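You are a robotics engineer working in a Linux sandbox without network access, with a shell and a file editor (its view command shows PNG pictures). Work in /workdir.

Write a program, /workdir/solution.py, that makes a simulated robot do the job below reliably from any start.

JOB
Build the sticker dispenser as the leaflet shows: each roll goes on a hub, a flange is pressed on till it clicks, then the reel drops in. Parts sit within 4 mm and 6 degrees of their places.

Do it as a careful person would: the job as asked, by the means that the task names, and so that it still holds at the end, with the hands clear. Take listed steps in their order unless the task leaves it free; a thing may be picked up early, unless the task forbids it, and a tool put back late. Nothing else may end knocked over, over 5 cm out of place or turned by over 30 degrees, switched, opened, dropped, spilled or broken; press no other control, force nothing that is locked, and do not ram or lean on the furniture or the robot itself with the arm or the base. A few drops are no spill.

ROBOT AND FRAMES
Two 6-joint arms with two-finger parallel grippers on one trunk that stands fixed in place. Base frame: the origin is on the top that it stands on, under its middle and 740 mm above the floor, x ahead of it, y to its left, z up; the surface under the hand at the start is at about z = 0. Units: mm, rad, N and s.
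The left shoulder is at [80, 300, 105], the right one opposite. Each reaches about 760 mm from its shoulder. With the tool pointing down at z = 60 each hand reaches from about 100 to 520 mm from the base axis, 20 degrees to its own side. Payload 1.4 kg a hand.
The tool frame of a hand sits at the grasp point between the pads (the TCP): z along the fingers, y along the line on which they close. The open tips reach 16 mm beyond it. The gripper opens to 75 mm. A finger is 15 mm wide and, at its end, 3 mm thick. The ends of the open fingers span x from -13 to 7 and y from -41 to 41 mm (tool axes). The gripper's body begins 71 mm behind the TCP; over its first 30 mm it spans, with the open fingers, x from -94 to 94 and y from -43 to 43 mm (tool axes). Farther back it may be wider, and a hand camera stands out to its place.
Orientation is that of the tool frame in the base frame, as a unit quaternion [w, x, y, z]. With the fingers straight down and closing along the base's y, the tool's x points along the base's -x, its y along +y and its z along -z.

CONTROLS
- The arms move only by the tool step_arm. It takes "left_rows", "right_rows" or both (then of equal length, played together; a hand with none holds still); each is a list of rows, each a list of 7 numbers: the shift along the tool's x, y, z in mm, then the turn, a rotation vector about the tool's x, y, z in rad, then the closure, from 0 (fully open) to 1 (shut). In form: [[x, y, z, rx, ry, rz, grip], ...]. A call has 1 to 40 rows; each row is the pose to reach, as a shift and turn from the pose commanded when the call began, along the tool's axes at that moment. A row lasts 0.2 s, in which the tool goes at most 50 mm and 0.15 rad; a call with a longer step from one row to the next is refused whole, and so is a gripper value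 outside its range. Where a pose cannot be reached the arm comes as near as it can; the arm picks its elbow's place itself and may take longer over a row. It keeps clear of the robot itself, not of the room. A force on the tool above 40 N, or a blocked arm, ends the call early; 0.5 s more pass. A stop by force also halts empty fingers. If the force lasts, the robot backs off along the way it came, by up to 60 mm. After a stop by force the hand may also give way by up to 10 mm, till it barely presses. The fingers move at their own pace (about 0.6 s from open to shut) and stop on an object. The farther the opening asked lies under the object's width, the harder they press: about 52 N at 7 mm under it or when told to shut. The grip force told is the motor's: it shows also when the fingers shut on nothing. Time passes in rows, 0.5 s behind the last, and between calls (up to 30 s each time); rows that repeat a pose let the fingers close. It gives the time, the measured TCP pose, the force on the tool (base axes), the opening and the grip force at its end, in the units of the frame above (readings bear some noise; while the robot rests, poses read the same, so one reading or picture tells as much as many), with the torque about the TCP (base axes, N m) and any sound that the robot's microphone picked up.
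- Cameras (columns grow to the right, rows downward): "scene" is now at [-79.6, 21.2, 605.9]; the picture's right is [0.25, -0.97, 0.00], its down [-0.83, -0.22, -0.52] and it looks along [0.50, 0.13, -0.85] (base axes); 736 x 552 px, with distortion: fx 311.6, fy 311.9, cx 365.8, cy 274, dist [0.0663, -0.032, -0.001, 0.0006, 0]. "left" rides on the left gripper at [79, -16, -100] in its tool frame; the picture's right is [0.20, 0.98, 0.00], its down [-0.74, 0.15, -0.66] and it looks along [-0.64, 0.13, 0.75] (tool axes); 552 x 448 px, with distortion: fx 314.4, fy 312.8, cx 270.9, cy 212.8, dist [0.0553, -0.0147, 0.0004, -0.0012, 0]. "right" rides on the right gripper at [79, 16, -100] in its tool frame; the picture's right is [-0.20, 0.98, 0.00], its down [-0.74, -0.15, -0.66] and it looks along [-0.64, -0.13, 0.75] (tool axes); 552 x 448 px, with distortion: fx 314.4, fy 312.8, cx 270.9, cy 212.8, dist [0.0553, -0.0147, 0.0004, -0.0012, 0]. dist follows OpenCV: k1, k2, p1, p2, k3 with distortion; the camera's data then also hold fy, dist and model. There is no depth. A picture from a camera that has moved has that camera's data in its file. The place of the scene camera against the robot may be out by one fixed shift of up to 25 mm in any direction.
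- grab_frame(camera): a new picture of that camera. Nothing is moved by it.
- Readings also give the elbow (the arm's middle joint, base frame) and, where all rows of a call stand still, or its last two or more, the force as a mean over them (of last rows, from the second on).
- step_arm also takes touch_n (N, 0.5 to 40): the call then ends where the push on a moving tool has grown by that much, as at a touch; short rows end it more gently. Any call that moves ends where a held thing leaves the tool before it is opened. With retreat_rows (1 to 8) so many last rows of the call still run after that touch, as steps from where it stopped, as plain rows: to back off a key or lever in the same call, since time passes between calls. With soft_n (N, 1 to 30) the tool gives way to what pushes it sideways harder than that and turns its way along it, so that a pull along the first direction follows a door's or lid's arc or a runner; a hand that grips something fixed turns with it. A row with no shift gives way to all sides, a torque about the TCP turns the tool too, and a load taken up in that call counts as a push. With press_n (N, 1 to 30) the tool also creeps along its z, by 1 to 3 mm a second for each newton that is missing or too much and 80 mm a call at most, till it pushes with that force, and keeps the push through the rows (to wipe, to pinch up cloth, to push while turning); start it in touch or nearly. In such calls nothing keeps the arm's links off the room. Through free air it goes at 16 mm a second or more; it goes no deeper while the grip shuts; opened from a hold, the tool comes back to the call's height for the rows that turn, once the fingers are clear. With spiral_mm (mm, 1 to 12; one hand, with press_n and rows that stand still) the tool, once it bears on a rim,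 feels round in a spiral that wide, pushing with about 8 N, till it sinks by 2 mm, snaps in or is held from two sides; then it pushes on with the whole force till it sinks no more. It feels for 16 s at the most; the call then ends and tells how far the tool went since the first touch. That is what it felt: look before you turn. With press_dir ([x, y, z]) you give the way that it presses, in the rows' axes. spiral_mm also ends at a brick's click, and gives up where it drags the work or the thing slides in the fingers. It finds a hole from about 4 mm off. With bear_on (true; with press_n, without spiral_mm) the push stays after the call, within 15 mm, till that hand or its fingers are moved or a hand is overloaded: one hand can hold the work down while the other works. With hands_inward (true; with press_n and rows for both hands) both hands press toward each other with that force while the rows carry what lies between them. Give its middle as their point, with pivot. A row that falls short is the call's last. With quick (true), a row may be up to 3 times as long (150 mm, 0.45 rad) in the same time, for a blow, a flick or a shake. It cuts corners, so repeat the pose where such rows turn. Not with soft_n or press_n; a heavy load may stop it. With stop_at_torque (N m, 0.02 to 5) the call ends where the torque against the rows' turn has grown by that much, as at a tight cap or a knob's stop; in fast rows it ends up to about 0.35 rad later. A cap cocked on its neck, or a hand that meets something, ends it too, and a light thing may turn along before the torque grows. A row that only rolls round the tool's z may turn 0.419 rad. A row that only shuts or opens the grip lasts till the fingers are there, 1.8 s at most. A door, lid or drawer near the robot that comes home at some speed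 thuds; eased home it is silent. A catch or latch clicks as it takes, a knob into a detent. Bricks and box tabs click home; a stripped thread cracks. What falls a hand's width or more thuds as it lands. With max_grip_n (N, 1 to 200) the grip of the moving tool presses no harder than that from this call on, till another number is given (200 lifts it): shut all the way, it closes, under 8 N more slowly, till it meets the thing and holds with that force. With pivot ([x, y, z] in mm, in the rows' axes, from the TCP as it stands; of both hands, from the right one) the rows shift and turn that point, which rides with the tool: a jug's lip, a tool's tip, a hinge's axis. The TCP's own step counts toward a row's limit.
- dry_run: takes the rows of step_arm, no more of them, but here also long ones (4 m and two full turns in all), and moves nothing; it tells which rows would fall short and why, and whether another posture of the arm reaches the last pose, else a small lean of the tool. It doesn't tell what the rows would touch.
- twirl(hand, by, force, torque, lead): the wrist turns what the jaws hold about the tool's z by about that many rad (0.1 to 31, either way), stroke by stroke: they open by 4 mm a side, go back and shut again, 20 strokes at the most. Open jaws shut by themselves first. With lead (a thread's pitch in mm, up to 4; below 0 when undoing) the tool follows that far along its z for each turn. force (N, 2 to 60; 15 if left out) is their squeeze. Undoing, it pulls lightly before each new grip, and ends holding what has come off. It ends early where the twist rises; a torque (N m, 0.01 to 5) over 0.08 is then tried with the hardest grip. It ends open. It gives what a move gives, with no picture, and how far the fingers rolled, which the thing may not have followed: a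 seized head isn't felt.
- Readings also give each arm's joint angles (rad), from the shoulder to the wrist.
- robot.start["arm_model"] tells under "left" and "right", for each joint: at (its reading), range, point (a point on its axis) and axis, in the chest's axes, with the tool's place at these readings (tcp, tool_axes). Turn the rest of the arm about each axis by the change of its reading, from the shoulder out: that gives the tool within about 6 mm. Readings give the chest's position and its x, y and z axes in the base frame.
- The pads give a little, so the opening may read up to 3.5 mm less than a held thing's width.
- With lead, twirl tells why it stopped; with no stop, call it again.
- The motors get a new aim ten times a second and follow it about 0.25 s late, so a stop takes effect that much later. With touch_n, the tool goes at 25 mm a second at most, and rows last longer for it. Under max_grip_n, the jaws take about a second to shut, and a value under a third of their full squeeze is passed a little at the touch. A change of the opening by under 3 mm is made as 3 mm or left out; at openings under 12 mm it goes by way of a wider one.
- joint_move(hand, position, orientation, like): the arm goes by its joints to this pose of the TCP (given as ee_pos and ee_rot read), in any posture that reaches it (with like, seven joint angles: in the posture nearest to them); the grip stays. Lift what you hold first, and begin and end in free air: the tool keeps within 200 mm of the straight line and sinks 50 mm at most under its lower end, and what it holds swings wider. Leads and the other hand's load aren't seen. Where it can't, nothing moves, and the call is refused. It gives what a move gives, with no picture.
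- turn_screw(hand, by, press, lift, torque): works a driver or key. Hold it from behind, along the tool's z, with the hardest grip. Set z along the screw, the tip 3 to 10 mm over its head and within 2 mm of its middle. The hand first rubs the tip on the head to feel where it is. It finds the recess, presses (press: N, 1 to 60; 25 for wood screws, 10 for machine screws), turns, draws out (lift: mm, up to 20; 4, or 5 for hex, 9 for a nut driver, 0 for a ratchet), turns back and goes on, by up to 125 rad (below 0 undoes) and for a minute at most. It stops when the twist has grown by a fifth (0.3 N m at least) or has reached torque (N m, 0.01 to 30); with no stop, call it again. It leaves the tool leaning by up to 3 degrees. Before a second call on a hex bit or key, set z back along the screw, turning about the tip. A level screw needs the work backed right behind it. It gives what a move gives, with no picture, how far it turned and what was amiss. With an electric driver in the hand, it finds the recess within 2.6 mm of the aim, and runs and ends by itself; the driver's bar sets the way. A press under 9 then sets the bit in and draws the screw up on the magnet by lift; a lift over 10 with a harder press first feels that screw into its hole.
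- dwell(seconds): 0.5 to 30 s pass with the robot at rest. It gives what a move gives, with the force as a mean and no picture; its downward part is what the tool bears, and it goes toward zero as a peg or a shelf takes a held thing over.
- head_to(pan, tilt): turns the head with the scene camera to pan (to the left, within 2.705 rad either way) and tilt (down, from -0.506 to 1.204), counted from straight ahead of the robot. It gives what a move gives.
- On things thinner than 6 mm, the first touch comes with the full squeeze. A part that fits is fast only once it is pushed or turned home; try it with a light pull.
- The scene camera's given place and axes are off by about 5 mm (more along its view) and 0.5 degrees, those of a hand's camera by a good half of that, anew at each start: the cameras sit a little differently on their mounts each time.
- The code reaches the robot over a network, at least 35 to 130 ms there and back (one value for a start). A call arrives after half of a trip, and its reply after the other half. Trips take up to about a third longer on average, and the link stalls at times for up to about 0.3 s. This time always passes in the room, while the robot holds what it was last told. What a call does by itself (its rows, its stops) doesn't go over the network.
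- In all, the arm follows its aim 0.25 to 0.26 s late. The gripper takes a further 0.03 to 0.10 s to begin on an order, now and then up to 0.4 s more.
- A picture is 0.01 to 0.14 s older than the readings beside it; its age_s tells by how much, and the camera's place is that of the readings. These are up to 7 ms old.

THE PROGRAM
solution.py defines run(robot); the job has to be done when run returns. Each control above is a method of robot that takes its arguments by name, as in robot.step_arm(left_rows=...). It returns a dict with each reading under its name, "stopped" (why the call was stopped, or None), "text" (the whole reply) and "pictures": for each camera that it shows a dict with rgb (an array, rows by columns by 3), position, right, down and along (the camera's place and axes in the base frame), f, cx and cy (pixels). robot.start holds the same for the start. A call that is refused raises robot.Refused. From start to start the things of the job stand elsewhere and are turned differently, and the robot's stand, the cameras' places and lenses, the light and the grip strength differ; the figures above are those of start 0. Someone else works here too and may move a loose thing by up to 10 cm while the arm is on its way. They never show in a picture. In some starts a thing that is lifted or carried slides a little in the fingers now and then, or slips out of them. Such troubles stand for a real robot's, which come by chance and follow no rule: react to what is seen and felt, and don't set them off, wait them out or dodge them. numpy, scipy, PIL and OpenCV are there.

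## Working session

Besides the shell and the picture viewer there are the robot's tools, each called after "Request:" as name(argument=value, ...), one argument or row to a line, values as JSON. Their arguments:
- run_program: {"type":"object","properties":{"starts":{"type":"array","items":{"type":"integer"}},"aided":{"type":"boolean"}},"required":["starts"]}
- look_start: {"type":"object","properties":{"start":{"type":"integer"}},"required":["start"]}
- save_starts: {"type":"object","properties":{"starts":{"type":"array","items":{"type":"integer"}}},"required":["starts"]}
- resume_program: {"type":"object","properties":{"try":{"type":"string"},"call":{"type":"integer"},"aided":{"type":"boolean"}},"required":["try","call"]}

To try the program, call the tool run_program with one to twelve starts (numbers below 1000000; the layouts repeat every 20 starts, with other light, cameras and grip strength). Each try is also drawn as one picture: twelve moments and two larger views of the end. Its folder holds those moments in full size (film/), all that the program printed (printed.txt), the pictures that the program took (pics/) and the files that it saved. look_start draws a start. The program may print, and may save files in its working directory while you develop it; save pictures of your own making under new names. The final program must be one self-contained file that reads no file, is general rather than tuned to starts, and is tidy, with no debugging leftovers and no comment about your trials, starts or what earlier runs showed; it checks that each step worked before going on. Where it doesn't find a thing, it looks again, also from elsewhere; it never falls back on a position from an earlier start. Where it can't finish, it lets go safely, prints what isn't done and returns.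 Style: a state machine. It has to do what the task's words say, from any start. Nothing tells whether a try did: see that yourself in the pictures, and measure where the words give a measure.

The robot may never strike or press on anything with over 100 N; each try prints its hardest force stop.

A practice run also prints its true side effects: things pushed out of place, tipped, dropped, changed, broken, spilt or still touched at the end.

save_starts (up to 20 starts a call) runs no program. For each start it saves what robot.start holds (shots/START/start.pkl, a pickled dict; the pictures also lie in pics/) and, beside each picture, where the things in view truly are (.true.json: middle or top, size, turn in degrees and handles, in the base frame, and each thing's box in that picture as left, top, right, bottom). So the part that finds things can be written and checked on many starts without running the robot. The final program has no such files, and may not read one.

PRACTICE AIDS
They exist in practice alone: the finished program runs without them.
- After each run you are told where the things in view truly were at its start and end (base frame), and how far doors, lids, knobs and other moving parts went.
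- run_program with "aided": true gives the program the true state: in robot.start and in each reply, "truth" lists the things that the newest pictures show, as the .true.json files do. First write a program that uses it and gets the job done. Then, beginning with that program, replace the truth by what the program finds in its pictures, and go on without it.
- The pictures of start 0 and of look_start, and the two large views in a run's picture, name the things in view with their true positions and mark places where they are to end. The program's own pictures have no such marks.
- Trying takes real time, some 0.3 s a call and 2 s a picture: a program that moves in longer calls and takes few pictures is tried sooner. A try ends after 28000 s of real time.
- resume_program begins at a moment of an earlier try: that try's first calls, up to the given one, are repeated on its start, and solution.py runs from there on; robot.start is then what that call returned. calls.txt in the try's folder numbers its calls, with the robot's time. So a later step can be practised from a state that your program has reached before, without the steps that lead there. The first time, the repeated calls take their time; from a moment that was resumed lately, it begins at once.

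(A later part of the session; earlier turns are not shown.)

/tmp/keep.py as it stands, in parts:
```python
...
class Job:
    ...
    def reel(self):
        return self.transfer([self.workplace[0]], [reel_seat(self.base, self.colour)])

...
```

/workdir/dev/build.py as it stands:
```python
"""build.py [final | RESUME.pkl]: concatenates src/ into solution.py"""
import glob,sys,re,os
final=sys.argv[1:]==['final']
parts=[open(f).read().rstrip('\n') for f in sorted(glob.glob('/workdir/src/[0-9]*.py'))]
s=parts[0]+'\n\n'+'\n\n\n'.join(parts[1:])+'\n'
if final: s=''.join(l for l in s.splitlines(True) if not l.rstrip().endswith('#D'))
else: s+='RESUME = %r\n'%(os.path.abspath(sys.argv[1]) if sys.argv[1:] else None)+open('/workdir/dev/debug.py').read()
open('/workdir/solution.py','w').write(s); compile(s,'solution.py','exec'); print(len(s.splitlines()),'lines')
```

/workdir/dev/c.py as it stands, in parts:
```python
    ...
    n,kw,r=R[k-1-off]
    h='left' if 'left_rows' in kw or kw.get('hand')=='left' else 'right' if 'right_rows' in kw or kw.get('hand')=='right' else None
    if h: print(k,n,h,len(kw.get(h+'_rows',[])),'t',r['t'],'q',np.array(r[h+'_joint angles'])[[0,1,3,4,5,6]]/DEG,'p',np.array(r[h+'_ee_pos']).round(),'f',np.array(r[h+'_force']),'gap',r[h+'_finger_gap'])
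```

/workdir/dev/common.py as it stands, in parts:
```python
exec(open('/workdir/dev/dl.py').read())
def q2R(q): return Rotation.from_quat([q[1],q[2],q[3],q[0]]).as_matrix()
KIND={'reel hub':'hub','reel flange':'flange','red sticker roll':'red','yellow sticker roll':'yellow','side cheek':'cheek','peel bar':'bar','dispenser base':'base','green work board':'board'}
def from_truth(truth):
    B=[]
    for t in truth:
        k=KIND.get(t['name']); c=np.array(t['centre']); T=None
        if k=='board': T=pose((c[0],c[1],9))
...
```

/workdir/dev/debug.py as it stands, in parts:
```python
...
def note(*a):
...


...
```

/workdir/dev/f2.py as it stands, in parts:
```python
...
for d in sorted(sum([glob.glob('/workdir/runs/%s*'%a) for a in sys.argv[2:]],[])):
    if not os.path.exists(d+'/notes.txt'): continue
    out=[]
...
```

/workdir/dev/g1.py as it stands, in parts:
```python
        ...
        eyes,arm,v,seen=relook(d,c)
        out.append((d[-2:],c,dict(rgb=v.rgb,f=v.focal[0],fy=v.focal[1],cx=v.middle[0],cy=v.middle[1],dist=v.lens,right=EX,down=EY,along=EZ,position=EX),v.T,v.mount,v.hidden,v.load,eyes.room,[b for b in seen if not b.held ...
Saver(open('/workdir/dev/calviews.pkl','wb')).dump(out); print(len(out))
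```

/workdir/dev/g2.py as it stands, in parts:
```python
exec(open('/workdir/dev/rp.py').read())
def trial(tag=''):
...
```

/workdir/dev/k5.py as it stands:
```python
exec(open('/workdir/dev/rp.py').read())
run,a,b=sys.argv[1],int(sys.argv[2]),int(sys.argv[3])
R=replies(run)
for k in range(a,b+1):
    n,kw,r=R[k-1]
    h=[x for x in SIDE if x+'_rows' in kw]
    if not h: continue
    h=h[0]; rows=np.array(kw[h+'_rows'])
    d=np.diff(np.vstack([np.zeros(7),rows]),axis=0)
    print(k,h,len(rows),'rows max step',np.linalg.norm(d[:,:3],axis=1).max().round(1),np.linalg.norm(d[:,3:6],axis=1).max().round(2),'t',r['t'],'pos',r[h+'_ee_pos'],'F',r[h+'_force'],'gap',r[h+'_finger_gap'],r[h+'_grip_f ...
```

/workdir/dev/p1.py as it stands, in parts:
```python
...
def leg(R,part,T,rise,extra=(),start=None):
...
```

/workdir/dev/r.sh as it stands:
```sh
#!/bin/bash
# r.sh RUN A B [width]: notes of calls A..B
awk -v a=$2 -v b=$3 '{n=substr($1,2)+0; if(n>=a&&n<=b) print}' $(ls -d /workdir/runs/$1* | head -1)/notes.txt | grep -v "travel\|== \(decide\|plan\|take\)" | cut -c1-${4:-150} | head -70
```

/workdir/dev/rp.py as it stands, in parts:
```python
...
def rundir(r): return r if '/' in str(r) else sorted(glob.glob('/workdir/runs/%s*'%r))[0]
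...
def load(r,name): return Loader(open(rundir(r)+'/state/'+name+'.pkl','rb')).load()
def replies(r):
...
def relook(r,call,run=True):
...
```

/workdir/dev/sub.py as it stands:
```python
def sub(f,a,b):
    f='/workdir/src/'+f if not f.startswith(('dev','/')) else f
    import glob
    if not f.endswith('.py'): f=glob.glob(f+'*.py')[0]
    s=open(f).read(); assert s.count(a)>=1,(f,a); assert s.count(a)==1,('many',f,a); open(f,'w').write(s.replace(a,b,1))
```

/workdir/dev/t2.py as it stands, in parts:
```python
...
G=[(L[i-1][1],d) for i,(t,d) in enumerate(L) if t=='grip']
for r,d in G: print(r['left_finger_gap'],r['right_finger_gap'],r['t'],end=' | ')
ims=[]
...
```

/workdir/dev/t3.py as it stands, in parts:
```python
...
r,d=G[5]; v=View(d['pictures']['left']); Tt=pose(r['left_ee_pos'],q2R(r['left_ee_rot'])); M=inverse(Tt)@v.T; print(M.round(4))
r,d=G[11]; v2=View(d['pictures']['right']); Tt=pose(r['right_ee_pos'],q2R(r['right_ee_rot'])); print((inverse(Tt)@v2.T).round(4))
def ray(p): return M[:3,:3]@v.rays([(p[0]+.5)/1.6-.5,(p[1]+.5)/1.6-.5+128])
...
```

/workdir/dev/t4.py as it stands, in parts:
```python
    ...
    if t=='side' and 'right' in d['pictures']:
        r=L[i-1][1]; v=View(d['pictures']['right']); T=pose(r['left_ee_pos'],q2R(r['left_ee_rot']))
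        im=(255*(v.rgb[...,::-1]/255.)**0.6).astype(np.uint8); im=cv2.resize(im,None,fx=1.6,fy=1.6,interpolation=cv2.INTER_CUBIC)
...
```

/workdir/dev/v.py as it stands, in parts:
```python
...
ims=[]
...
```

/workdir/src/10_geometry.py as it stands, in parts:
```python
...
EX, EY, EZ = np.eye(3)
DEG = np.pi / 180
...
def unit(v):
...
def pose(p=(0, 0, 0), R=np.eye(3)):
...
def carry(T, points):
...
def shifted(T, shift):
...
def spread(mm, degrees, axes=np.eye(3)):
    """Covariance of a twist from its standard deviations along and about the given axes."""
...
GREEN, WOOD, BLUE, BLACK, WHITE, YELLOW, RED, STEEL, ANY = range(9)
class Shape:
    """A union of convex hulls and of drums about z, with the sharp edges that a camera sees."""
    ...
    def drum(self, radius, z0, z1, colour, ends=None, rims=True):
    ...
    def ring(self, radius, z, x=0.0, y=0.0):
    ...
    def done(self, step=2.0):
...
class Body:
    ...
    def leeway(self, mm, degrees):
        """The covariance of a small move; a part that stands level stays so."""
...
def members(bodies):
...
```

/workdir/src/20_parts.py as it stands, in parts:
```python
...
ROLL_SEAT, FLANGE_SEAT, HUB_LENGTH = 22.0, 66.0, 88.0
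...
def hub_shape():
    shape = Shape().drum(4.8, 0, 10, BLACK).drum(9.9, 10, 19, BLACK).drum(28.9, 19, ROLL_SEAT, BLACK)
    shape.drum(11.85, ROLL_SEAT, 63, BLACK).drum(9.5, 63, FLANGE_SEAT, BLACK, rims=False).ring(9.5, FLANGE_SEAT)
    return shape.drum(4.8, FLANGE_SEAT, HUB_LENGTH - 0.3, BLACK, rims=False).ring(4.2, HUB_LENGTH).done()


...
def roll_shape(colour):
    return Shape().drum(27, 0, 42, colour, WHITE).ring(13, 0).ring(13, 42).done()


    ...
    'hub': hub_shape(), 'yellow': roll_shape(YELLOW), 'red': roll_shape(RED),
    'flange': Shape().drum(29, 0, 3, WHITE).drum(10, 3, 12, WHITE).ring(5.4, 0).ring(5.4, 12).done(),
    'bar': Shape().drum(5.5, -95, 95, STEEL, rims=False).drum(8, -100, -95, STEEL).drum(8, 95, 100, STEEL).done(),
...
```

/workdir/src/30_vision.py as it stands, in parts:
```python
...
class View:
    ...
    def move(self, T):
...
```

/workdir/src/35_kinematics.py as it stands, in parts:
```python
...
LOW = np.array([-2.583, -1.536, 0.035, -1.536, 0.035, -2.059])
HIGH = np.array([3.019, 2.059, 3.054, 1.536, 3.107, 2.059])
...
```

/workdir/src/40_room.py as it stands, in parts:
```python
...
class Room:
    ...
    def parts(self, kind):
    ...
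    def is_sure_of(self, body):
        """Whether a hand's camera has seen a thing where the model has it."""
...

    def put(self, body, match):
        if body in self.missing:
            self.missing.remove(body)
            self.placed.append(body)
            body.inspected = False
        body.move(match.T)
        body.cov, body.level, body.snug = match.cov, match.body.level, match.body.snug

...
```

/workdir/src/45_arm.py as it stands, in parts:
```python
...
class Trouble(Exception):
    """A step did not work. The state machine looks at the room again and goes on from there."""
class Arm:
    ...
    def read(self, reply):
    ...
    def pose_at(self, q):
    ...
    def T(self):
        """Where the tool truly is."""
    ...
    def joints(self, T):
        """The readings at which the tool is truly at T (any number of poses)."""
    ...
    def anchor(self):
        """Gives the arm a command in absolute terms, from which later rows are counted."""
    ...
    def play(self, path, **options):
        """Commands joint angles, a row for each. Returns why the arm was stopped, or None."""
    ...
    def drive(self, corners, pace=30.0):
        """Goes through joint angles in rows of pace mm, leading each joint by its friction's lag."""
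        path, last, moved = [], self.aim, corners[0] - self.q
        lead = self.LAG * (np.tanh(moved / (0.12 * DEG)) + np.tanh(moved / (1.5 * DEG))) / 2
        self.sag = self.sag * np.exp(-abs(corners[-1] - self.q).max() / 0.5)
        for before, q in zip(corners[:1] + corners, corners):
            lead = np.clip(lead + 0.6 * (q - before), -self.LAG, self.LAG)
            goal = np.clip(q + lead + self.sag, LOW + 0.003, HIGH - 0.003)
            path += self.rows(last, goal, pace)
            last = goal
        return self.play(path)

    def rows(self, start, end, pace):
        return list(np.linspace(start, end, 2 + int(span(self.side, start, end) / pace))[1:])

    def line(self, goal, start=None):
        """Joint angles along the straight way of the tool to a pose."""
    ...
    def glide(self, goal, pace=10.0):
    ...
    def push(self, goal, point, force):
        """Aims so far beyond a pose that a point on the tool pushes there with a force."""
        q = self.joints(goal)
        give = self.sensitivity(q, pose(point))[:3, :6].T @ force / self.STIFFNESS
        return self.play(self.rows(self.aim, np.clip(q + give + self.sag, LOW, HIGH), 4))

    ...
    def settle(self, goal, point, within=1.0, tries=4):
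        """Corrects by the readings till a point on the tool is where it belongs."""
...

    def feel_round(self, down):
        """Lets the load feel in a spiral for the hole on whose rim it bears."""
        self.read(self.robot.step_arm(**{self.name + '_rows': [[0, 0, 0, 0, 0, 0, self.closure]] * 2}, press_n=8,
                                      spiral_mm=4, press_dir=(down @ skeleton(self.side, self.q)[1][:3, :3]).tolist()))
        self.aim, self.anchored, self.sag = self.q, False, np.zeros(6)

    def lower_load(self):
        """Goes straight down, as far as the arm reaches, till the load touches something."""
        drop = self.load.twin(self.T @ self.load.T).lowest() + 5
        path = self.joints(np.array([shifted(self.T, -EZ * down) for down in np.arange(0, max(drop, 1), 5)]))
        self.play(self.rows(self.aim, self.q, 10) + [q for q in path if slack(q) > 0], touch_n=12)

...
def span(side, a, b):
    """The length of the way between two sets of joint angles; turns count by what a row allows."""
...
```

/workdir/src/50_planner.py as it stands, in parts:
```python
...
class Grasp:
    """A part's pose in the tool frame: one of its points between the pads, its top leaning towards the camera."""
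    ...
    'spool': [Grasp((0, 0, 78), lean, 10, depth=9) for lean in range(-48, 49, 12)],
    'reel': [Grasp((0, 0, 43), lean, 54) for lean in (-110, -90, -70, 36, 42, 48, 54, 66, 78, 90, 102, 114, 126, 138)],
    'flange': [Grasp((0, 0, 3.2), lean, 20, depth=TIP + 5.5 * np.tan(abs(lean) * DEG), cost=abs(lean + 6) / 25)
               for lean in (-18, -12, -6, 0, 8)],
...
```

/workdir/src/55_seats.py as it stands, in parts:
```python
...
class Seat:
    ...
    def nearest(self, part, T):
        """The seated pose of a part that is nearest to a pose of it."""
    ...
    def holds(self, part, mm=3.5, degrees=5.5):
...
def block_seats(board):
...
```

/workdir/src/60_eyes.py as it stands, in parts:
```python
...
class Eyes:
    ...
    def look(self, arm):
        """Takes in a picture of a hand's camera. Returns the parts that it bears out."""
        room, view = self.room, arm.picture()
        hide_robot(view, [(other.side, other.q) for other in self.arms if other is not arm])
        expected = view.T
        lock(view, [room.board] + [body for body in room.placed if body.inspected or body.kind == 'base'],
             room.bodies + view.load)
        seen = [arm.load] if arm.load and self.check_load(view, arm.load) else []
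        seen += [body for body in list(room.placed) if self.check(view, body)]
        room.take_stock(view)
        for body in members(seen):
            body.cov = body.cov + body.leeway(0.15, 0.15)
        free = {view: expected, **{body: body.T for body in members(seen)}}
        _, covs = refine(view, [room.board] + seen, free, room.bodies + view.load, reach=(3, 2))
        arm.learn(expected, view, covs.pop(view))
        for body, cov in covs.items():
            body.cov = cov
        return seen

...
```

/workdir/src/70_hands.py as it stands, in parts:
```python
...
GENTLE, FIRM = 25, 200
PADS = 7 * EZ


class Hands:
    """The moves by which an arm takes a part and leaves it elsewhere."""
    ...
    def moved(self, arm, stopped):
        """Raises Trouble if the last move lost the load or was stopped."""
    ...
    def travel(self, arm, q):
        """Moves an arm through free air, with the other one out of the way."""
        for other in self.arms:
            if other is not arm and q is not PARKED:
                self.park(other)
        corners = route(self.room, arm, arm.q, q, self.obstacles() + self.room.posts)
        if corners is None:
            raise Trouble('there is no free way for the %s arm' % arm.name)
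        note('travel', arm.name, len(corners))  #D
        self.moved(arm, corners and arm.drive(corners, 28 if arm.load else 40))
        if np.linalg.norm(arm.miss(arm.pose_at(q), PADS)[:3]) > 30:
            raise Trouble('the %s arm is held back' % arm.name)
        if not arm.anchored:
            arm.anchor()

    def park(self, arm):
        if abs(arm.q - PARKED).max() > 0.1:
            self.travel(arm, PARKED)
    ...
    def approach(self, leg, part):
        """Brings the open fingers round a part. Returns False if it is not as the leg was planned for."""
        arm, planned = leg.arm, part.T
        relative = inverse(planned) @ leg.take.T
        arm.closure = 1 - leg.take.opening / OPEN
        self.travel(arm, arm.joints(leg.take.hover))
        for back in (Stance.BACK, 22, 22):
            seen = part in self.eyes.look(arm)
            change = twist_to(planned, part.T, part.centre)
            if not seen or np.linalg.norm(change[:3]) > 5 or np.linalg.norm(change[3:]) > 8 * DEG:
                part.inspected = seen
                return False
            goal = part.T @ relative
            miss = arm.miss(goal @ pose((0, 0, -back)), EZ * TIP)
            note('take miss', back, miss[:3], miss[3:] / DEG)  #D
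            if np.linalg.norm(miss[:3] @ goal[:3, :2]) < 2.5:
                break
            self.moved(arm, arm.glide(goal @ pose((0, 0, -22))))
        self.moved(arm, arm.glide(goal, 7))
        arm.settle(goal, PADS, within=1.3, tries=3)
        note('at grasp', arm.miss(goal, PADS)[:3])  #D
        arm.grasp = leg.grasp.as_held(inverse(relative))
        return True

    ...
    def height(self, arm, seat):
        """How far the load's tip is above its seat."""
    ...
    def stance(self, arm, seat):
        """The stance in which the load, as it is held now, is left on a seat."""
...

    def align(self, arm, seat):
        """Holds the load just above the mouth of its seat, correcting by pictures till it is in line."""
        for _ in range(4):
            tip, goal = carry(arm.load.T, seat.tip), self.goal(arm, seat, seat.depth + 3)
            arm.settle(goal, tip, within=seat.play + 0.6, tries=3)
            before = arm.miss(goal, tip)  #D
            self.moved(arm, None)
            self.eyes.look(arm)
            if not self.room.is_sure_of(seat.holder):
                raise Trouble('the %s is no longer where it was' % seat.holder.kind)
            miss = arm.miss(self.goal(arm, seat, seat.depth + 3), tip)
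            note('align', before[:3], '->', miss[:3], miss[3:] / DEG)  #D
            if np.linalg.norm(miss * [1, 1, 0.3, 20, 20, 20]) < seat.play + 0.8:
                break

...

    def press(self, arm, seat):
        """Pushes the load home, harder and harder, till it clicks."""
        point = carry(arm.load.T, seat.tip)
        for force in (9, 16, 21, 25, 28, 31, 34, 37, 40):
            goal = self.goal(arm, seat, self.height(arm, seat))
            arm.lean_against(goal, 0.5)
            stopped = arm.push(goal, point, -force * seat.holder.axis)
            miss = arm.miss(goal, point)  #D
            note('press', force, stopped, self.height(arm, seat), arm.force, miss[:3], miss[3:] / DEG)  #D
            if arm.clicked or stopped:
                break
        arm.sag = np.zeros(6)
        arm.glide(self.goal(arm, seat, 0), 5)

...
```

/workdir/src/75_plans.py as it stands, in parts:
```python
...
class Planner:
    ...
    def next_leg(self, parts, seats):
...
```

```bash
cd /workdir && cat > /tmp/e.py <<'E'
exec(open('/workdir/dev/sub.py').read())
sub('20',"return Shape().drum(27, 0, 42, colour, WHITE).ring(13, 0).ring(13, 42).done()","return Shape().drum(27.2, 0, 42, colour, WHITE).ring(12.7, 0).ring(12.7, 42).done()")
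sub('20',"Shape().drum(29, 0, 3, WHITE).drum(10, 3, 12, WHITE).ring(5.4, 0).ring(5.4, 12).done()","Shape().drum(29.1, 0.2, 3, WHITE).drum(10, 3, 12, WHITE).ring(5.15, 0).ring(5.15, 12).done()")
sub('20',"    return shape.drum(4.8, FLANGE_SEAT, HUB_LENGTH - 0.3, BLACK, rims=False).ring(4.2, HUB_LENGTH).done()",
"""    shape.drum(4.85, FLANGE_SEAT, HUB_LENGTH - 1.6, BLACK, rims=False)
    return shape.drum(3.3, HUB_LENGTH - 3, HUB_LENGTH, BLACK, rims=False).ring(3.3, HUB_LENGTH).done()""")
E
python3 /tmp/e.py; sed -i 's/drum(29.1, 0.2, 3, WHITE)/drum(29.1, 0, 3, WHITE)/' src/20_parts.py; python3 dev/build.py; python3 dev/f2.py hub 017 2>&1 | cut -c1-200; python3 dev/f2.py cheek 017 2>&1 | cut -c1-200
```

```text
2506 lines
017_start21 r(1.1 0.0|9.8) IN(-0.3 -0.3|3.1) ; lIN(-0.4 0.2|1.8) ;
017_start25 rIN(-1.1 -0.5|2.7) ; l(-0.1 0.7|9.9) IN(-0.5 -0.6|2.8) ;
017_start28 rIN(-0.9 0.1|2.2) ;
017_start30 l(0.9 0.2|10.4) IN(-1.0 0.3|1.7) ;
017_start32 l(-0.7 0.7|7.5) IN(-1.1 0.1|3.2) ; l(0.8 -0.2|10.5) (2.3 -0.5|10.6) (2.7 -1.0|10.7) (2.1 -0.8|10.8) IN(0.0 0.4|1.1) ;
017_start33 rIN(-1.0 -0.4|3.0) ; r(-0.3 0.4|9.3) (2.8 0.9|9.2) (1.4 0.6|8.8) (-1.9 0.5|8.5) (-0.5 0.1|8.2) (0.9 -0.2|8.0) r(-1.7 -0.2|7.8) (4.7 1.1|7.8) (-0.5 -0.5|8.0) (-0.9 0.4|7.7) (-1.1 0.2|7.6) (
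017_start34 r(0.3 -0.7|10.1) IN(0.2 -0.1|2.9) ; lIN(-0.6 0.3|1.8) ;
017_start37 l(0.9 -0.9|10.3) IN(-0.9 -0.2|3.5) ;
017_start38 lIN(-0.5 0.1|1.4) ; r(2.0 0.2|10.0) (2.7 0.3|10.1) (3.2 1.0|10.1) (2.9 1.3|10.1) (1.8 0.9|10.0) IN(0.4 0.3|0.3) ;
017_start21 lIN(-0.6 0.3|7.1) ; rIN(-0.2 -0.4|6.8) ;
017_start24 lIN(-0.4 0.2|6.0) ; lIN(-0.0 -0.1|7.0) ;
017_start25 lIN(0.0 0.1|7.7) ; rIN(0.3 -0.2|9.2) ;
017_start27 rIN(-0.7 -0.3|5.6) ; lIN(-0.2 0.2|8.0) ;
017_start28 lIN(0.0 0.1|8.0) ; r(-0.5 -0.8|12.1) IN(0.4 -0.9|7.8) ;
017_start30 rIN(0.0 0.2|7.1) ; lIN(-0.3 -0.1|6.3) ;
017_start32 rIN(-0.2 -0.2|7.1) ; lIN(-0.3 0.3|5.7) ;
017_start33 r(2.8 0.2|13.5) IN(-0.8 -0.1|6.9) ; rIN(0.2 -0.2|6.0) ;
017_start34 lIN(-0.1 0.2|7.7) ; lIN(-0.4 0.0|7.4) ;
017_start36 rIN(-0.0 0.0|7.6) ; rIN(-0.6 -0.3|6.6) ;
017_start37 lIN(-0.5 0.3|8.4) ; rIN(-0.8 -0.4|7.0) ;
017_start38 lIN(0.1 0.1|7.3) ; rIN(0.5 -0.2|7.6) ;
```

```bash
cd /workdir && cat > /tmp/e.py <<'E'
exec(open('/workdir/dev/sub.py').read())
import re
s=open('/workdir/src/45_arm.py').read()
a=s.index('    def feel_round'); b=s.index('    def lower_load')
open('/workdir/src/45_arm.py','w').write(s[:a]+s[b:])
s=open('/workdir/src/70_hands.py').read()
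a=s.index('    def align('); b=s.index('    def press(')
new='''    def align(self, arm, seat, aside):
        """Holds the load just above the mouth of its seat, correcting by pictures till it is in line."""
        for _ in range(4):
            tip, goal = carry(arm.load.T, seat.tip), shifted(self.goal(arm, seat, seat.depth + 3), aside)
            arm.settle(goal, tip, within=seat.play + 0.6, tries=3)
            before = arm.miss(goal, tip)  #D
            self.moved(arm, None)
            self.eyes.look(arm)
            if not self.room.is_sure_of(seat.holder):
                raise Trouble('the %s is no longer where it was' % seat.holder.kind)
            miss = arm.miss(shifted(self.goal(arm, seat, seat.depth + 3), aside), tip)
            note('align', before[:3], '->', miss[:3], miss[3:] / DEG)  #D
            if np.linalg.norm(miss * [1, 1, 0.3, 20, 20, 20]) < seat.play + 0.8:
                break

    def insert(self, arm, seat):
        """Lowers the load into its seat. Returns whether it went in.

        Where it catches on the mouth, it is lifted and aimed anew: against the drift of the last
        descent or, if that ended where it was meant to, at the next spot around the seat's middle.
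        """
        sight = unit((arm.T @ arm.mount)[:3, 2] * [1, 1, 0])
        spots = [along * sight + across * np.cross(EZ, sight) for along, across in AIMS]
        inside, drift = max(seat.depth - 6, seat.fall), np.zeros(3)
        for attempt in range(len(spots)):
            self.align(arm, seat, spots[0] - drift)
            self.moved(arm, arm.glide(shifted(self.goal(arm, seat, inside), spots[0] - drift), 1.5))
            self.eyes.look(arm)
            off = -arm.miss(shifted(self.goal(arm, seat, 0), spots[0]), carry(arm.load.T, seat.tip))[:3] * [1, 1, 0]
            note('entered', attempt, self.height(arm, seat), 'of', seat.depth, arm.force, 'spot', spots[0], 'off', off)  #D
            if self.height(arm, seat) < inside + 3:
                break
            self.moved(arm, arm.glide(self.goal(arm, seat, seat.depth + 4), 5))
            drift = np.clip(drift + 0.5 * off, -2, 2)
            if np.linalg.norm(off) < 0.9:
                spots.pop(0)
        else:
            return False
        if inside > seat.fall:
            self.moved(arm, arm.glide(self.goal(arm, seat, seat.fall - 0.5), 4))
            note('seated', self.height(arm, seat), arm.force)  #D
        return True

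'''
open('/workdir/src/70_hands.py','w').write(s[:a]+new+s[b:])
sub('70','PADS = 7 * EZ\n','''PADS = 7 * EZ
# Where a part is aimed, in turn: mm along and across the camera's line of sight from its seat's middle.
AIMS = [(-0.4, 0), (-1.7, 0), (0.9, 0), (-0.4, 1.3), (-0.4, -1.3), (-3, 0), (2.2, 0), (-0.4, 0)]
''')
sub('60','''        for body in members(seen):
            body.cov = body.cov + body.leeway(0.15, 0.15)
''','''        for body in members(seen):
            body.cov = body.cov + body.leeway(0.15, 0.15)
            if body.kind == 'hub':
                room.centre_up(body)
''')
sub('40','''    def put(self, body, match):''','''    def centre_up(self, hub):
        """Sets a hub in its block, and the parts on a hub, back to the middle of their small play."""
        for block in block_seats(self.board):
            if hub.snug and block.holds(hub, 2.5, 2):
                hub.move(block.nearest(hub, hub.T))
                hub.cov = spread((0.4, 0.4, 0.1), 0.2)
        loose = 0 if hub.snug else 1
        for rider, z, axial in zip(hub.riders, (ROLL_SEAT + loose, FLANGE_SEAT), (0.1 + 0.7 * loose, 0.2)):
            rider.T, rider.cov = hub.T @ pose(z * EZ), spread((0.3, 0.3, axial), 0.2, hub.T[:3, :3])

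    def put(self, body, match):''')
E
python3 /tmp/e.py; python3 dev/build.py; dev/r.sh 017_start36 270 305 175 | grep -v "overview\|take miss" | head -30
```

```text
2519 lines
[271 505s]   look 92 r [ 1.  -0.2  0.5] [ 0.1 -0.1 -0.2] frh
[271 505s] align [ 1.  -0.7  3.4] -> [-0.2 -0.4  2.7] [-0.2  0.1  0. ]
[273 524s] REPLY step_arm None the right tool went since the first touch: [0.2, 0.3, 0.1]
[274 524s]   look 93 r [-0.3 -0.1 -0.3] [ 0.   0.  -0.1] frh
[274 524s] entered 5 22.24 of 22.0 [ 3.7  3.3 12.7]
[275 526s] == set_aside (776/909)
[275 526s] == bring (776/909)
[276 528s] TROUBLE the right arm is held back
[276 528s] == recover (782/915)
[279 536s]   look 94 r [ 0.4  0.  -0.3] [-0.   0.2 -0. ] f
[279 536s] == bring (791/925)
[280 537s] TROUBLE the right arm is held back
[280 537s] == recover (793/926)
[283 545s]   look 95 r [ 0.4  0.  -0.1] [ 0. -0. -0.] f
[283 545s] == bring (800/934)
[284 546s] TROUBLE the right arm is held back
[284 546s] == recover (802/935)
[287 554s]   look 96 r [ 0.8  0.1 -0.2] [ 0.   0.1 -0.1] f
[287 554s] == set_aside (809/943)
[287 554s] == bring (809/943)
[288 555s] TROUBLE the right arm is held back
[288 555s] == recover (810/945)
[291 563s]   look 97 r [ 0.5  0.1 -0.1] [ 0.  -0.  -0.1] f
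[291 563s] == set_aside (818/952)
[291 563s] == bring (818/952)
[292 565s] TROUBLE the right arm is held back
[292 565s] == recover (819/954)
[295 572s]   look 98 r [-0.2 -0.1 -0.2] [-0.1 -0.   0.1] f
[295 572s] == set_aside (827/962)
[295 572s] == bring (827/962)
```

```bash
cd /workdir && cat > /tmp/a.py <<'E'
exec(open('/workdir/dev/rp.py').read())
rep=replies('017_start36')
for c in (275,276,277,278,280):
    n,kw,r=rep[c-1]; rows=kw.get('right_rows')
    print(c,n,len(rows) if rows else '',np.round(rows[-1],2) if rows else kw.get('position'),'->',r['right_ee_pos'],np.round(r['right_joint angles'],2).tolist(),r['stopped'],r['right_force'])
job=load('017_start36','job_bring0275'); a=job.current.arm; print(a.aim.round(2).tolist(),a.q.round(2).tolist(),a.anchored)
st=job.hands.stance(a,job.current.seat); print(st.T[:3,3], a.joints(st.T).round(2).tolist())
rep=replies('017_start28')
k=[i for i,l in enumerate(open(rundir('017_start28')+'/notes.txt')) if 'held back' in l]
E
python3 /tmp/a.py; grep -n -m2 -B6 "held back" runs/017_start28/notes.txt | cut -c1-170;  grep -m1 -B4 "held back" runs/017_start33/notes.txt | cut -c1-170
```

```text
275 step_arm 2 [-0.8 -0.7 -6.3  0.  -0.  -0.   1. ] -> [335.7, -50.2, 116.2] [0.74, 0.35, 0.0, 1.43, 1.14, 1.6, 0.03] None [-1.5, -2.6, 6.6]
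276 step_arm 8 [ -1.6 116.2  58.1  -0.1  -0.1  -0.3   1. ] -> [250.6, 25.3, 33.3] [1.03, 0.44, 0.0, 1.63, 0.88, 1.56, 0.04] None [3.8, 5.3, 1.6]
277 dwell  None -> [249.9, 25.5, 33.1] [1.03, 0.44, 0.0, 1.63, 0.88, 1.56, 0.04] None [0.8, 0.6, -0.4]
278 step_arm 15 [29.   7.5 -9.3 -0.   0.1  0.   1. ] -> [231.2, 1.6, 37.0] [1.03, 0.45, 0.0, 1.62, 1.02, 1.53, 0.04] None [-3.5, -5.6, -1.9]
280 step_arm 2 [-36.9 -10.6  -4.4   0.1  -0.1  -0.    1. ] -> [255.1, 27.6, 40.7] [1.02, 0.45, 0.0, 1.59, 0.92, 1.56, 0.04] None [-5.3, -6.4, -1.9]
[0.75, 0.34, 1.42, 1.14, 1.6, 0.02] [0.74, 0.35, 1.43, 1.14, 1.6, 0.03] False
[262.7  59.4  29.2] [1.02, 0.49, 1.59, 0.8, 1.6, 0.03]
220-[184 287s] travel left 3
221-[185 290s] REPLY step_arm stopped in row 5 (left hand): the force on the tool passed its limit at 40 N (the readings are from after the stop); the commanded pose is n
222-[185 290s] TROUBLE the hub has slipped in the fingers
223-[185 290s] == recover (287/415)
224-[186 293s] travel left 1
225-[187 294s] REPLY step_arm None left hand out of reach, approached as far as the arm can: row 1 (row 1: joint 6 at its end (1 is at the shoulder); short by 40.0 mm and
226:[187 294s] TROUBLE the left arm is held back
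227-[187 294s] == recover hub? (305/433)
228-[188 298s] travel left 1
229-[189 298s] REPLY step_arm None left hand out of reach, approached as far as the arm can: row 1 (row 1: joint 6 at its end (1 is at the shoulder); short by 41.0 mm and
230:[189 298s] TROUBLE the left arm is held back
[311 552s] entered 5 22.69 of 22.0 [ 0.5  0.9 10.3]
[312 554s] == set_aside (865/1007)
[312 554s] == bring (865/1008)
[312 554s] travel right 3
[313 560s] TROUBLE the right arm is held back
```

```bash
cd /workdir && cat > /tmp/a.py <<'E'
exec(open('/workdir/dev/rp.py').read())
rep=replies('017_start28')
for c in (184,185,186,187,189):
    n,kw,r=rep[c-1]; rows=kw.get('left_rows')
    print(c,n,len(rows) if rows else '',np.round(rows[-1],2) if rows else kw.get('position'),'->',r.get('left_ee_pos'),np.round(r.get('left_joint angles',0),2).tolist(),r.get('left_finger_gap'))
print(rep[184][2]['stopped'][:400]); print([l for l in rep[186][2]['text'].splitlines() if 'reach' in l][0][:600]); print(LOW.round(2).tolist(),HIGH.round(2).tolist())
E
python3 /tmp/a.py;  dev/r.sh 017_start28 95 112 220 | grep -v overview | head -24
```

```text
184 grab_frame  None -> None 0 None
185 step_arm 30 [  75.8 -233.4    1.1   -0.    -1.    -1.7    1. ] -> [319.4, -167.7, 140.0] [1.35, 0.76, 0.0, 1.09, 1.04, 2.43, -2.09] 46.3
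186 dwell  None -> [319.0, -167.7, 140.0] [1.35, 0.76, 0.0, 1.09, 1.04, 2.43, -2.09] 0.0
187 step_arm 37 [-193.5 -716.  -206.4   -0.5   -0.9    1.7    1. ] -> [319.0, -167.7, 140.0] [1.35, 0.76, 0.0, 1.09, 1.04, 2.43, -2.09] 0.0
189 step_arm 37 [-191.6 -716.4 -205.8   -0.5   -0.9    1.7    1. ] -> [319.0, -167.6, 139.8] [1.35, 0.76, 0.0, 1.09, 1.04, 2.43, -2.09] 0.0
stopped in row 5 (left hand): the force on the tool passed its limit at 40 N (the readings are from after the stop); the commanded pose is now the measured one
left hand out of reach, approached as far as the arm can: row 1 (row 1: joint 6 at its end (1 is at the shoulder); short by 40.0 mm and 0.122 rad)
[-2.58, -1.54, 0.04, -1.54, 0.04, -2.06] [3.02, 2.06, 3.05, 1.54, 3.11, 2.06]
[96 155s]   look 37 r [-1.1 -0.2  0.7] [ 0.1 -0.1  0.2] hb
[96 155s] == insert (142/246)
[100 157s]   look 38 r [-0.2 -0.9 -0.2] [-0.1  0.  -0. ] hb
[100 157s] align [ 0.6 -0.8  0.1] -> [0.7 0.2 0.2] [ 0. -0.  0.]
[102 160s]   look 39 r [-0.4  0.5  0.2] [-0.  -0.1  0.1] hb
[102 160s] entered 0 2.19 of 10 [0.8 0.4 0.8]
[103 162s] seated -0.44 [-1.5  0.8  2.8]
[103 162s] == release (151/256)
[106 165s]   look 40 r [-0.7  0.2 -0.2] [-0.1 -0.   0.2] bh
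[106 165s] == verify (154/260)
[106 165s] left hub True True true [185.  -39.   45.5] err [-0.2  0.9 -0.6]
[107 165s] PLAN the yellow roll | yellow [ 377.1 -284.9   29.8] right lean -12 cost 4.47 to [ 348.9 -147.5   33.2] hub
[109 169s]   look 42 r [0.6 1.4 1.4] [ 0.7 -0.5  0.2] yh
[110 169s] PLAN the yellow roll | yellow [ 376.9 -284.6   30. ] right lean -12 cost 4.45 to [ 349.  -147.6   33.1] hub
[112 172s]   look 44 r [ 0.6 -0.7  1.2] [ 0.3 -0.4  0.1] y
[112 172s] take miss 36.0 [-0.6  2.1  0.6] [ 0.2 -0.1 -2.2]
```

```bash
cd /workdir && cat > /tmp/e.py <<'E'
exec(open('/workdir/dev/sub.py').read())
sub('70','''        if np.linalg.norm(arm.miss(arm.pose_at(q), PADS)[:3]) > 30:
            raise Trouble('the %s arm is held back' % arm.name)
        if not arm.anchored:
            arm.anchor()
''','''        if not arm.anchored:
            arm.anchor()
        if np.linalg.norm(arm.miss(arm.pose_at(q), PADS)[:3]) > 30:
            raise Trouble('the %s arm is held back' % arm.name)
''')
sub('45','''            path += self.rows(last, goal, pace)
            last = goal
        return self.play(path)''','''            path += self.rows(last, goal, pace)
            last = goal
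        return self.play(path)''')
sub('45','''        return list(np.linspace(start, end, 2 + int(span(self.side, start, end) / pace))[1:])''',
'''        return list(np.clip(np.linspace(start, end, 2 + int(span(self.side, start, end) / pace))[1:], LOW + 0.003, HIGH - 0.003))''')
sub('45','''            goal = np.clip(q + lead + self.sag, LOW + 0.003, HIGH - 0.003)
            path += self.rows(last, goal, pace)
            last = goal
''','''            path += self.rows(last, q + lead + self.sag, pace)
            last = path[-1]
''')
sub('45',"self.rows(self.aim, np.clip(q + give + self.sag, LOW, HIGH), 4)","self.rows(self.aim, q + give + self.sag, 4)")
E
python3 /tmp/e.py; grep -m1 -B7 -A3 "passed its limit" runs/017_start28/notes.txt | cut -c1-170; c=$(grep -m1 "passed its limit" runs/017_start28/notes.txt | sed 's/\[\([0-9]*\) .*/\1/'); python3 dev/k5.py 017_start28 $((c-2)) $((c+1)) | cut -c1-200 | tail -8
```

```text
[135 201s] PLAN the flange on the yellow roll | flange [ 226.4 -182.5   15.4] right lean -6 cost 6.61 to [ 349.3 -147.5   77. ] hub
[135 201s] == take (192/308)
[135 201s] travel right 3
[137 210s]   look 54 r [-0.3 -1.5 -0.5] [-0.8  0.3  0.1] bfh
[137 210s] take miss 36.0 [-1.2  2.3 -0.2] [ 0.8  0.1 -0.5]
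[139 212s]   look 55 r [ 0.5 -0.9 -0. ] [-0.2  0.1 -0.1] bfh
[139 212s] take miss 22 [-0.6  0.7  1.4] [ 0.2 -0.3  0.3]
[140 214s] REPLY step_arm stopped in row 4 (right hand): the force on the tool passed its limit at 40 N (the readings are from after the stop); the commanded pose is now 
[140 214s] TROUBLE the right arm was stopped: stopped in row 4 (right hand): the force on the tool passed its limit at 40 N (the readings are from after the stop); the co
[140 214s] == recover (199/318)
[143 220s] travel right 2
138 right 3 rows max step 5.6 0.01 t 211.8 pos [204.9, -199.6, 47.8] F [-0.8, -2.4, 0.3] gap 40.1 0.0 []
140 right 4 rows max step 5.9 0.01 t 213.9 pos [209.0, -199.0, 28.6] F [1.1, 0.2, 0.9] gap 40.1 0.0 []
```

```bash
cd /workdir && cat > /tmp/a.py <<'E'
exec(open('/workdir/dev/rp.py').read())
rep=replies('017_start28')
print(rep[139][2]['text'][-700:]); print(np.round(rep[139][1]['right_rows'],2))
eyes,arm=relook('017_start28',139,False); print(arm.T[:3,3],arm.T[:3,2]*100,arm.q.round(2).tolist(),[ (b.centre,b.axis*100) for b in eyes.room.parts('flange')])
print([ (t['centre'],t.get('tilt')) for t in rep[138][2]['truth'] if 'flange' in t['name']],[t['centre'] for t in rep[138][2]['truth'] if 'base' in t['name']],eyes.room.parts('base')[0].centre)
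E
python3 /tmp/a.py; python3 dev/v.py 017_start28 -s 1.3 137 139; dev/r.sh 017_start28 141 160 150 | grep "gap\|grasp\|PLAN"
```

```text
, 365.1]
right_ee_pos: [209.0, -199.0, 28.6]
right_ee_rot: [-0.1, 0.835, -0.534, 0.085]
right_force: [1.1, 0.2, 0.9]
right_wrist_torque: [0.01, 0.03, -0.02]
right_finger_gap: 40.1
right_grip_force: 0.0
right_joint angles: [0.962, -0.463, 0.0, 2.602, 0.792, 1.733, -1.058]
right_elbow: [3.9, -380.0, 341.1]
right joints allow a turn about the tool's z of: [0.698, -0.698]
chest position: [-0.1, -0.1, 105.1]
chest axes: [[1.0, 0.0, 0.0], [0.0, 1.0, 0.0], [0.0, 0.0, 1.0]]
head pan, tilt: [-0.017, 0.995]
stops so far: 1, the hardest at 40 N
stopped in row 4 (right hand): the force on the tool passed its limit at 40 N (the readings are from after the stop); the commanded pose is now the measured one
[[-0.2 -0.7  5.7 -0.   0.  -0.   0.5]
 [ 0.1 -0.1 11.6 -0.   0.  -0.   0.5]
 [-0.2 -0.1 16.8 -0.   0.  -0.   0.5]
 [-0.5 -0.1 21.9 -0.   0.  -0.   0.5]]
[ 217.8 -186.    47.7] [ 24.8   9.5 -96.4] [0.98, -0.5, 2.54, 0.9, 1.73, -1.04] [(array([ 226.5, -182.5,   15.2]), array([-30.4,  -0.5,  95.3])), (array([207.3, 263.9,   9. ]), array([ 22.4,  -3.8, -97.4]))]
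[([196.0, 260.0, 11.0], 11), ([213.0, -189.0, 15.0], 18)] [[375.0, 30.0, 52.0]] [387.9  37.5  51.5]
137 0.5s base+(0.49 0.70 0.91) flange+(0.99 0.72 0.96) red(1.00 0.64 0.80) hub+(0.48 0.67 0.87)
139 0.4s base+(0.41 0.70 0.88) flange+(0.96 0.66 0.95) red(0.97 0.60 0.79) hub+(0.36 0.61 0.87)
[147 227s] PLAN the flange on the yellow roll | flange [ 226.4 -182.5   15.1] right lean -12 cost 6.9 to [ 349.2 -147.9   77. ] hub
[153 239s] at grasp [ 0.8  0.9 -0.4]
[154 240s] gap 18.7 20 51.1
```

View /workdir/pics/a.png

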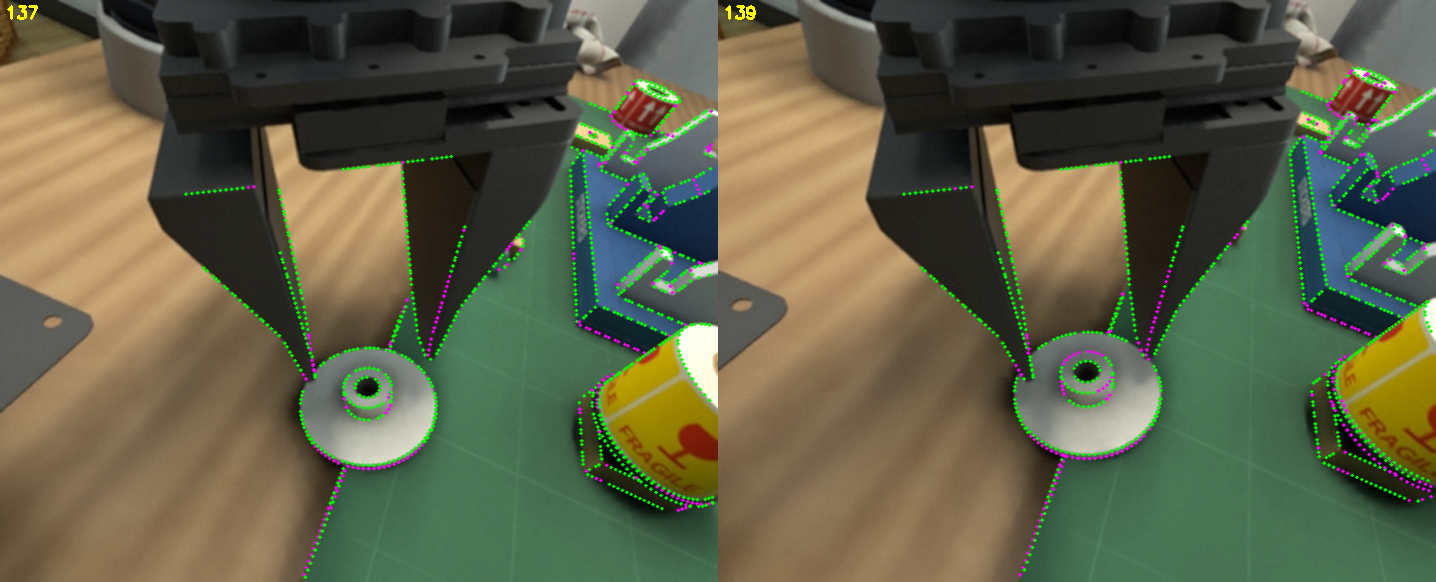

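```bash
cd /workdir && cat > /tmp/e.py <<'E'
exec(open('/workdir/dev/sub.py').read())
sub('70','''        self.moved(arm, arm.glide(goal, 7))
        arm.settle''','''        self.moved(arm, arm.glide(goal @ pose((0, 0, -5)), 7) or arm.glide(goal, 2))
        arm.settle''')
E
python3 /tmp/e.py; dev/r.sh 017_start30 122 140 200 | grep -v "overview" | head -16; ls runs/017_start30/state | grep job_ | sed -n '/0110/,$p' | grep "take01[12]\|plan012\|decide012"; for d in runs/02[0-3]*; do echo $d $(tail -3 $d/printed.txt | cut -c1-200); done; grep -h "PLAN the .* reel" runs/013*/notes.txt runs/017*/notes.txt | awk '{for(i=1;i<=NF;i++) if($i=="lean") printf "%s ", $(i+1)}'
```

```text
[122 196s] == release (188/289)
[125 199s]   look 43 r [0.3 0.3 0.8] [ 0.2 -0.2 -0.1] bhB
[125 199s] == verify (192/294)
[125 199s] left flange False False true [ 77.4 121.5  73.5] err [-0.3  0.9 -0.7]
[126 199s] PLAN the yellow reel | hub [289.7 -89.5  54.8] right lean 36 cost 6.75 to [ 207.1 -170.3   12. ] board
[128 206s]   look 45 r [1.1 2.8 3.2] [ 0.2 -0.6 -0.2] bh
[128 206s] take miss 36.0 [ 1.  -1.5 -0.3] [ 0.2 -0.2  0.5]
[130 210s] at grasp [0.6 0.5 0.1]
[131 212s] gap 53.3 54 22.5
[133 214s]   look 46 r [1.4 0.  1.5] [-0.1 -0.4 -0.3] hb hub[-1.  -0.9  3.3]
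[133 214s] == bring (207/315)
[134 218s] REPLY step_arm stopped in row 11 (right hand): the force on the tool passed its limit at 47 N (the readings are from after the stop); the commanded pose is now the measured one heard: pop, 
[134 218s] TROUBLE the right arm was stopped: stopped in row 11 (right hand): the force on the tool passed its limit at 47 N (the readings are from after the stop); the commanded pose is now the measu
[134 218s] == recover (213/321)
[135 221s] REPLY dwell None heard: thud, thud, thud, thud
[140 229s] == search hub? (220/330)
runs/020_start30 0 [294.6 -95.7 114. ] 53.3 [ 1.7 -0.1 -1.9] [ 0.4 -1.9 12. ] [ 0.5 -0.9 11. ] [ 16.4 -1.5 -11.2] None 2 [314.1 -99.5 100.1] 56.2 [5.6 0.4 1.3] [231. 194.2 217. ] [1722.5 -389.1 1699.4] [314.9 119.8 285.5] stopped in row 2 (right hand): the force on the tool passed its limit calls 140 t 223.3 real 18/200
runs/021_start30 <run_path>.Trouble: a move is out of reach calls 150 t 242.7 real 58/59
runs/022_start34 39 396 53.2 [-1.2 -0.4 2.4 0.3 -0.7 0.3] end 39 395.9 53.2 None calls 214 t 395.9 real 226/493
runs/023_start30 0 144 52.8 [-1.2 -0. 1. -0.1 1.6 0.1] end 9 166.6 33.1 [ 345.1 -282.7 142.6] stopped in row 8 (right hand): the held thing left the tool; the commanded pose ['heard: thud'] calls 98 t 166.6 real 30/149
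54 54 36 -90 54 48 54 36 -90 54 54 54 54 54 54 54 54 -110 54 54 54 36 54 54 -110 -110 -110 36 78 54 54 54 54 
```

```bash
cd /workdir && cat > /tmp/e.py <<'E'
exec(open('/workdir/dev/sub.py').read())
sub('50',"""    'reel': [Grasp((0, 0, 43), lean, 54) for lean in (-110, -90, -70, 36, 42, 48, 54, 66, 78, 90, 102, 114, 126, 138)],
""","""    'reel': [Grasp((0, 0, 36.5), lean, 54, cost=max(54 - lean, 0) / 5) for lean in (42, 48, 54, 60, 66)]
    + [Grasp((0, 0, 43), lean, 54) for lean in (-110, -90, -70, 78, 90, 102, 114, 126)],
""")
E
python3 /tmp/e.py; ls runs/017_start30/state | grep "job_.*012[0-9]"; cat dev/p1.py | head -30; cat > /tmp/a.py <<'E'
exec(open('/workdir/dev/rp.py').read())
import re
for d in sorted(glob.glob('/workdir/runs/017*')):
    for l in open(d+'/notes.txt'):
        m=re.match(r'\[(\d+) \d+s\] PLAN the \w+ reel.*lean (\S+) cost (\S+)',l)
        if m and os.path.exists(d+'/state/job_plan%04d.pkl'%int(m[1])):
            job=load(d,'job_plan%04d'%int(m[1])); p=job.planner.next_leg(job.parts,job.seats)
            print(d[-2:],m[1],m[2],m[3],'->',p and (p.arm.name,p.leg.grasp.lean,round(p.cost,1),p.seat.holder.kind),end=' | ')
    print()
E
python3 /tmp/a.py
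```

```text
job_decide0125.pkl
job_plan0126.pkl
job_release0122.pkl
job_take0126.pkl
job_verify0125.pkl
exec(open('/workdir/dev/layouts.py').read())
arms=[FakeArm('left'),FakeArm('right')]
def leg(R,part,T,rise,extra=(),start=None):
    ob=[b for b in members(R.bodies) if b not in part.group]+list(extra)
    t=time.time()
    l=best_leg(arms,grasps_for(part),Station(R,part,part.T if start is None else start,25,ob,True),Station(R,part,T,rise,ob,False))
    return ('%s%d:%.0f'%(l.arm.name[0],l.grasp.lean,l.cost) if l else '--')
for n in map(int,sys.argv[1:]):
    R=make_room(n); t0=time.time(); of=lambda k:[b for b in R.placed if b.kind==k]; base=of('base')[0]
    o=f'{n} cheek '+' '.join(leg(R,c,base.T@pose((s*SLOT,0,6)),26) for c in of('cheek') for s in(-1,1))
    for c,s in zip(of('cheek'),(-1,1)): c.T=base.T@pose((s*SLOT,0,6))
    blocks=R.usual_places(of('hub')[0]); hubs=of('hub')
    for h in hubs:
        R.placed=[b for b in R.placed if b.kind!='hub']+[h]
        o+=' | hub '+' '.join(leg(R,h,B,22) for B in blocks)
    R.placed=[b for b in R.placed if b.kind!='hub']
    for B in blocks:
        hub=Body('hub',B); o+=' ||'
        for k in('yellow','red'): o+=' '+k[0].upper()+' '+' '.join(leg(R,r,B@pose((0,0,22)),76,[hub]) for r in of(k))
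        roll=Body('red',B@pose((0,0,22)))
        o+=' F '+' '.join(leg(R,f,B@pose((0,0,66)),34,[hub,roll]) for f in of('flange'))
        hub.riders=[roll,Body('flange',B@pose((0,0,66)))]
        o+=' reel '+' '.join(leg(R,hub,base.T@pose((3*s,18,64.6),turn(EY*s*np.pi/2)),36) for s in(-1,1))
    reels=[hub.twin(base.T@pose((3*s,18,64.6),turn(EY*s*np.pi/2))) for s in(-1,1)]
    o+=' bar '+leg(R,of('bar')[0],base.T@pose((0,-30,39),turn(EY*np.pi/2)),30,members(reels))
    print(o,'%.1fs'%(time.time()-t0))
21 168 54 7.0 -> ('right', 54, np.float64(7.4), 'base') | 21 276 54 7.05 -> ('left', 54, np.float64(7.6), 'base') | 
24 160 54 7.96 -> ('left', 54, np.float64(8.2), 'base') | 24 249 54 7.25 -> ('right', 54, np.float64(7.8), 'base') | 24 281 -110 5.32 -> ('left', -110, np.float64(5.3), 'base') | 
25 144 54 9.58 -> ('left', 54, np.float64(9.8), 'base') | 25 316 54 6.95 -> ('right', 54, np.float64(7.4), 'base') | 

28 174 54 9.61 -> ('left', 54, np.float64(10.3), 'base') | 
30 126 36 6.75 -> ('right', 54, np.float64(7.9), 'board') | 
32 148 54 6.73 -> ('right', 54, np.float64(7.3), 'base') | 32 337 54 7.14 -> ('left', 54, np.float64(7.5), 'base') | 32 364 -110 5.4 -> ('right', -110, np.float64(5.4), 'base') | 32 368 -110 4.87 -> ('right', -110, np.float64(4.9), 'base') | 32 373 -110 5.09 -> ('right', -110, np.float64(5.1), 'base') | 

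34 157 36 6.45 -> ('right', 54, np.float64(7.7), 'board') | 34 179 78 5.36 -> ('left', 78, np.float64(5.4), 'base') | 34 281 54 7.07 -> ('right', 54, np.float64(7.5), 'base') | 

37 122 54 6.94 -> ('right', 54, np.float64(7.5), 'base') | 
38 159 54 7.02 -> ('left', 54, np.float64(7.5), 'base') | 38 360 54 7.23 -> ('right', 54, np.float64(7.7), 'base') | 
```

```bash
cd /workdir && python3 dev/build.py runs/017_start30/state/job_decide0125.pkl && sed -n 1,3p runs/017_start30/calls.txt && head -3 runs/023_start30/printed.txt | cut -c1-200
```

```text
2519 lines
1 8.0 s step_arm
2 9.8 s step_arm
3 12.7 s step_arm
yellow -12 52.8
0 144 52.8 [-1.2 -0.   1.  -0.1  1.6  0.1]
end 9 166.6 33.1 [ 345.1 -282.7  142.6] stopped in row 8 (right hand): the held thing left the tool; the commanded pose  ['heard: thud']
```

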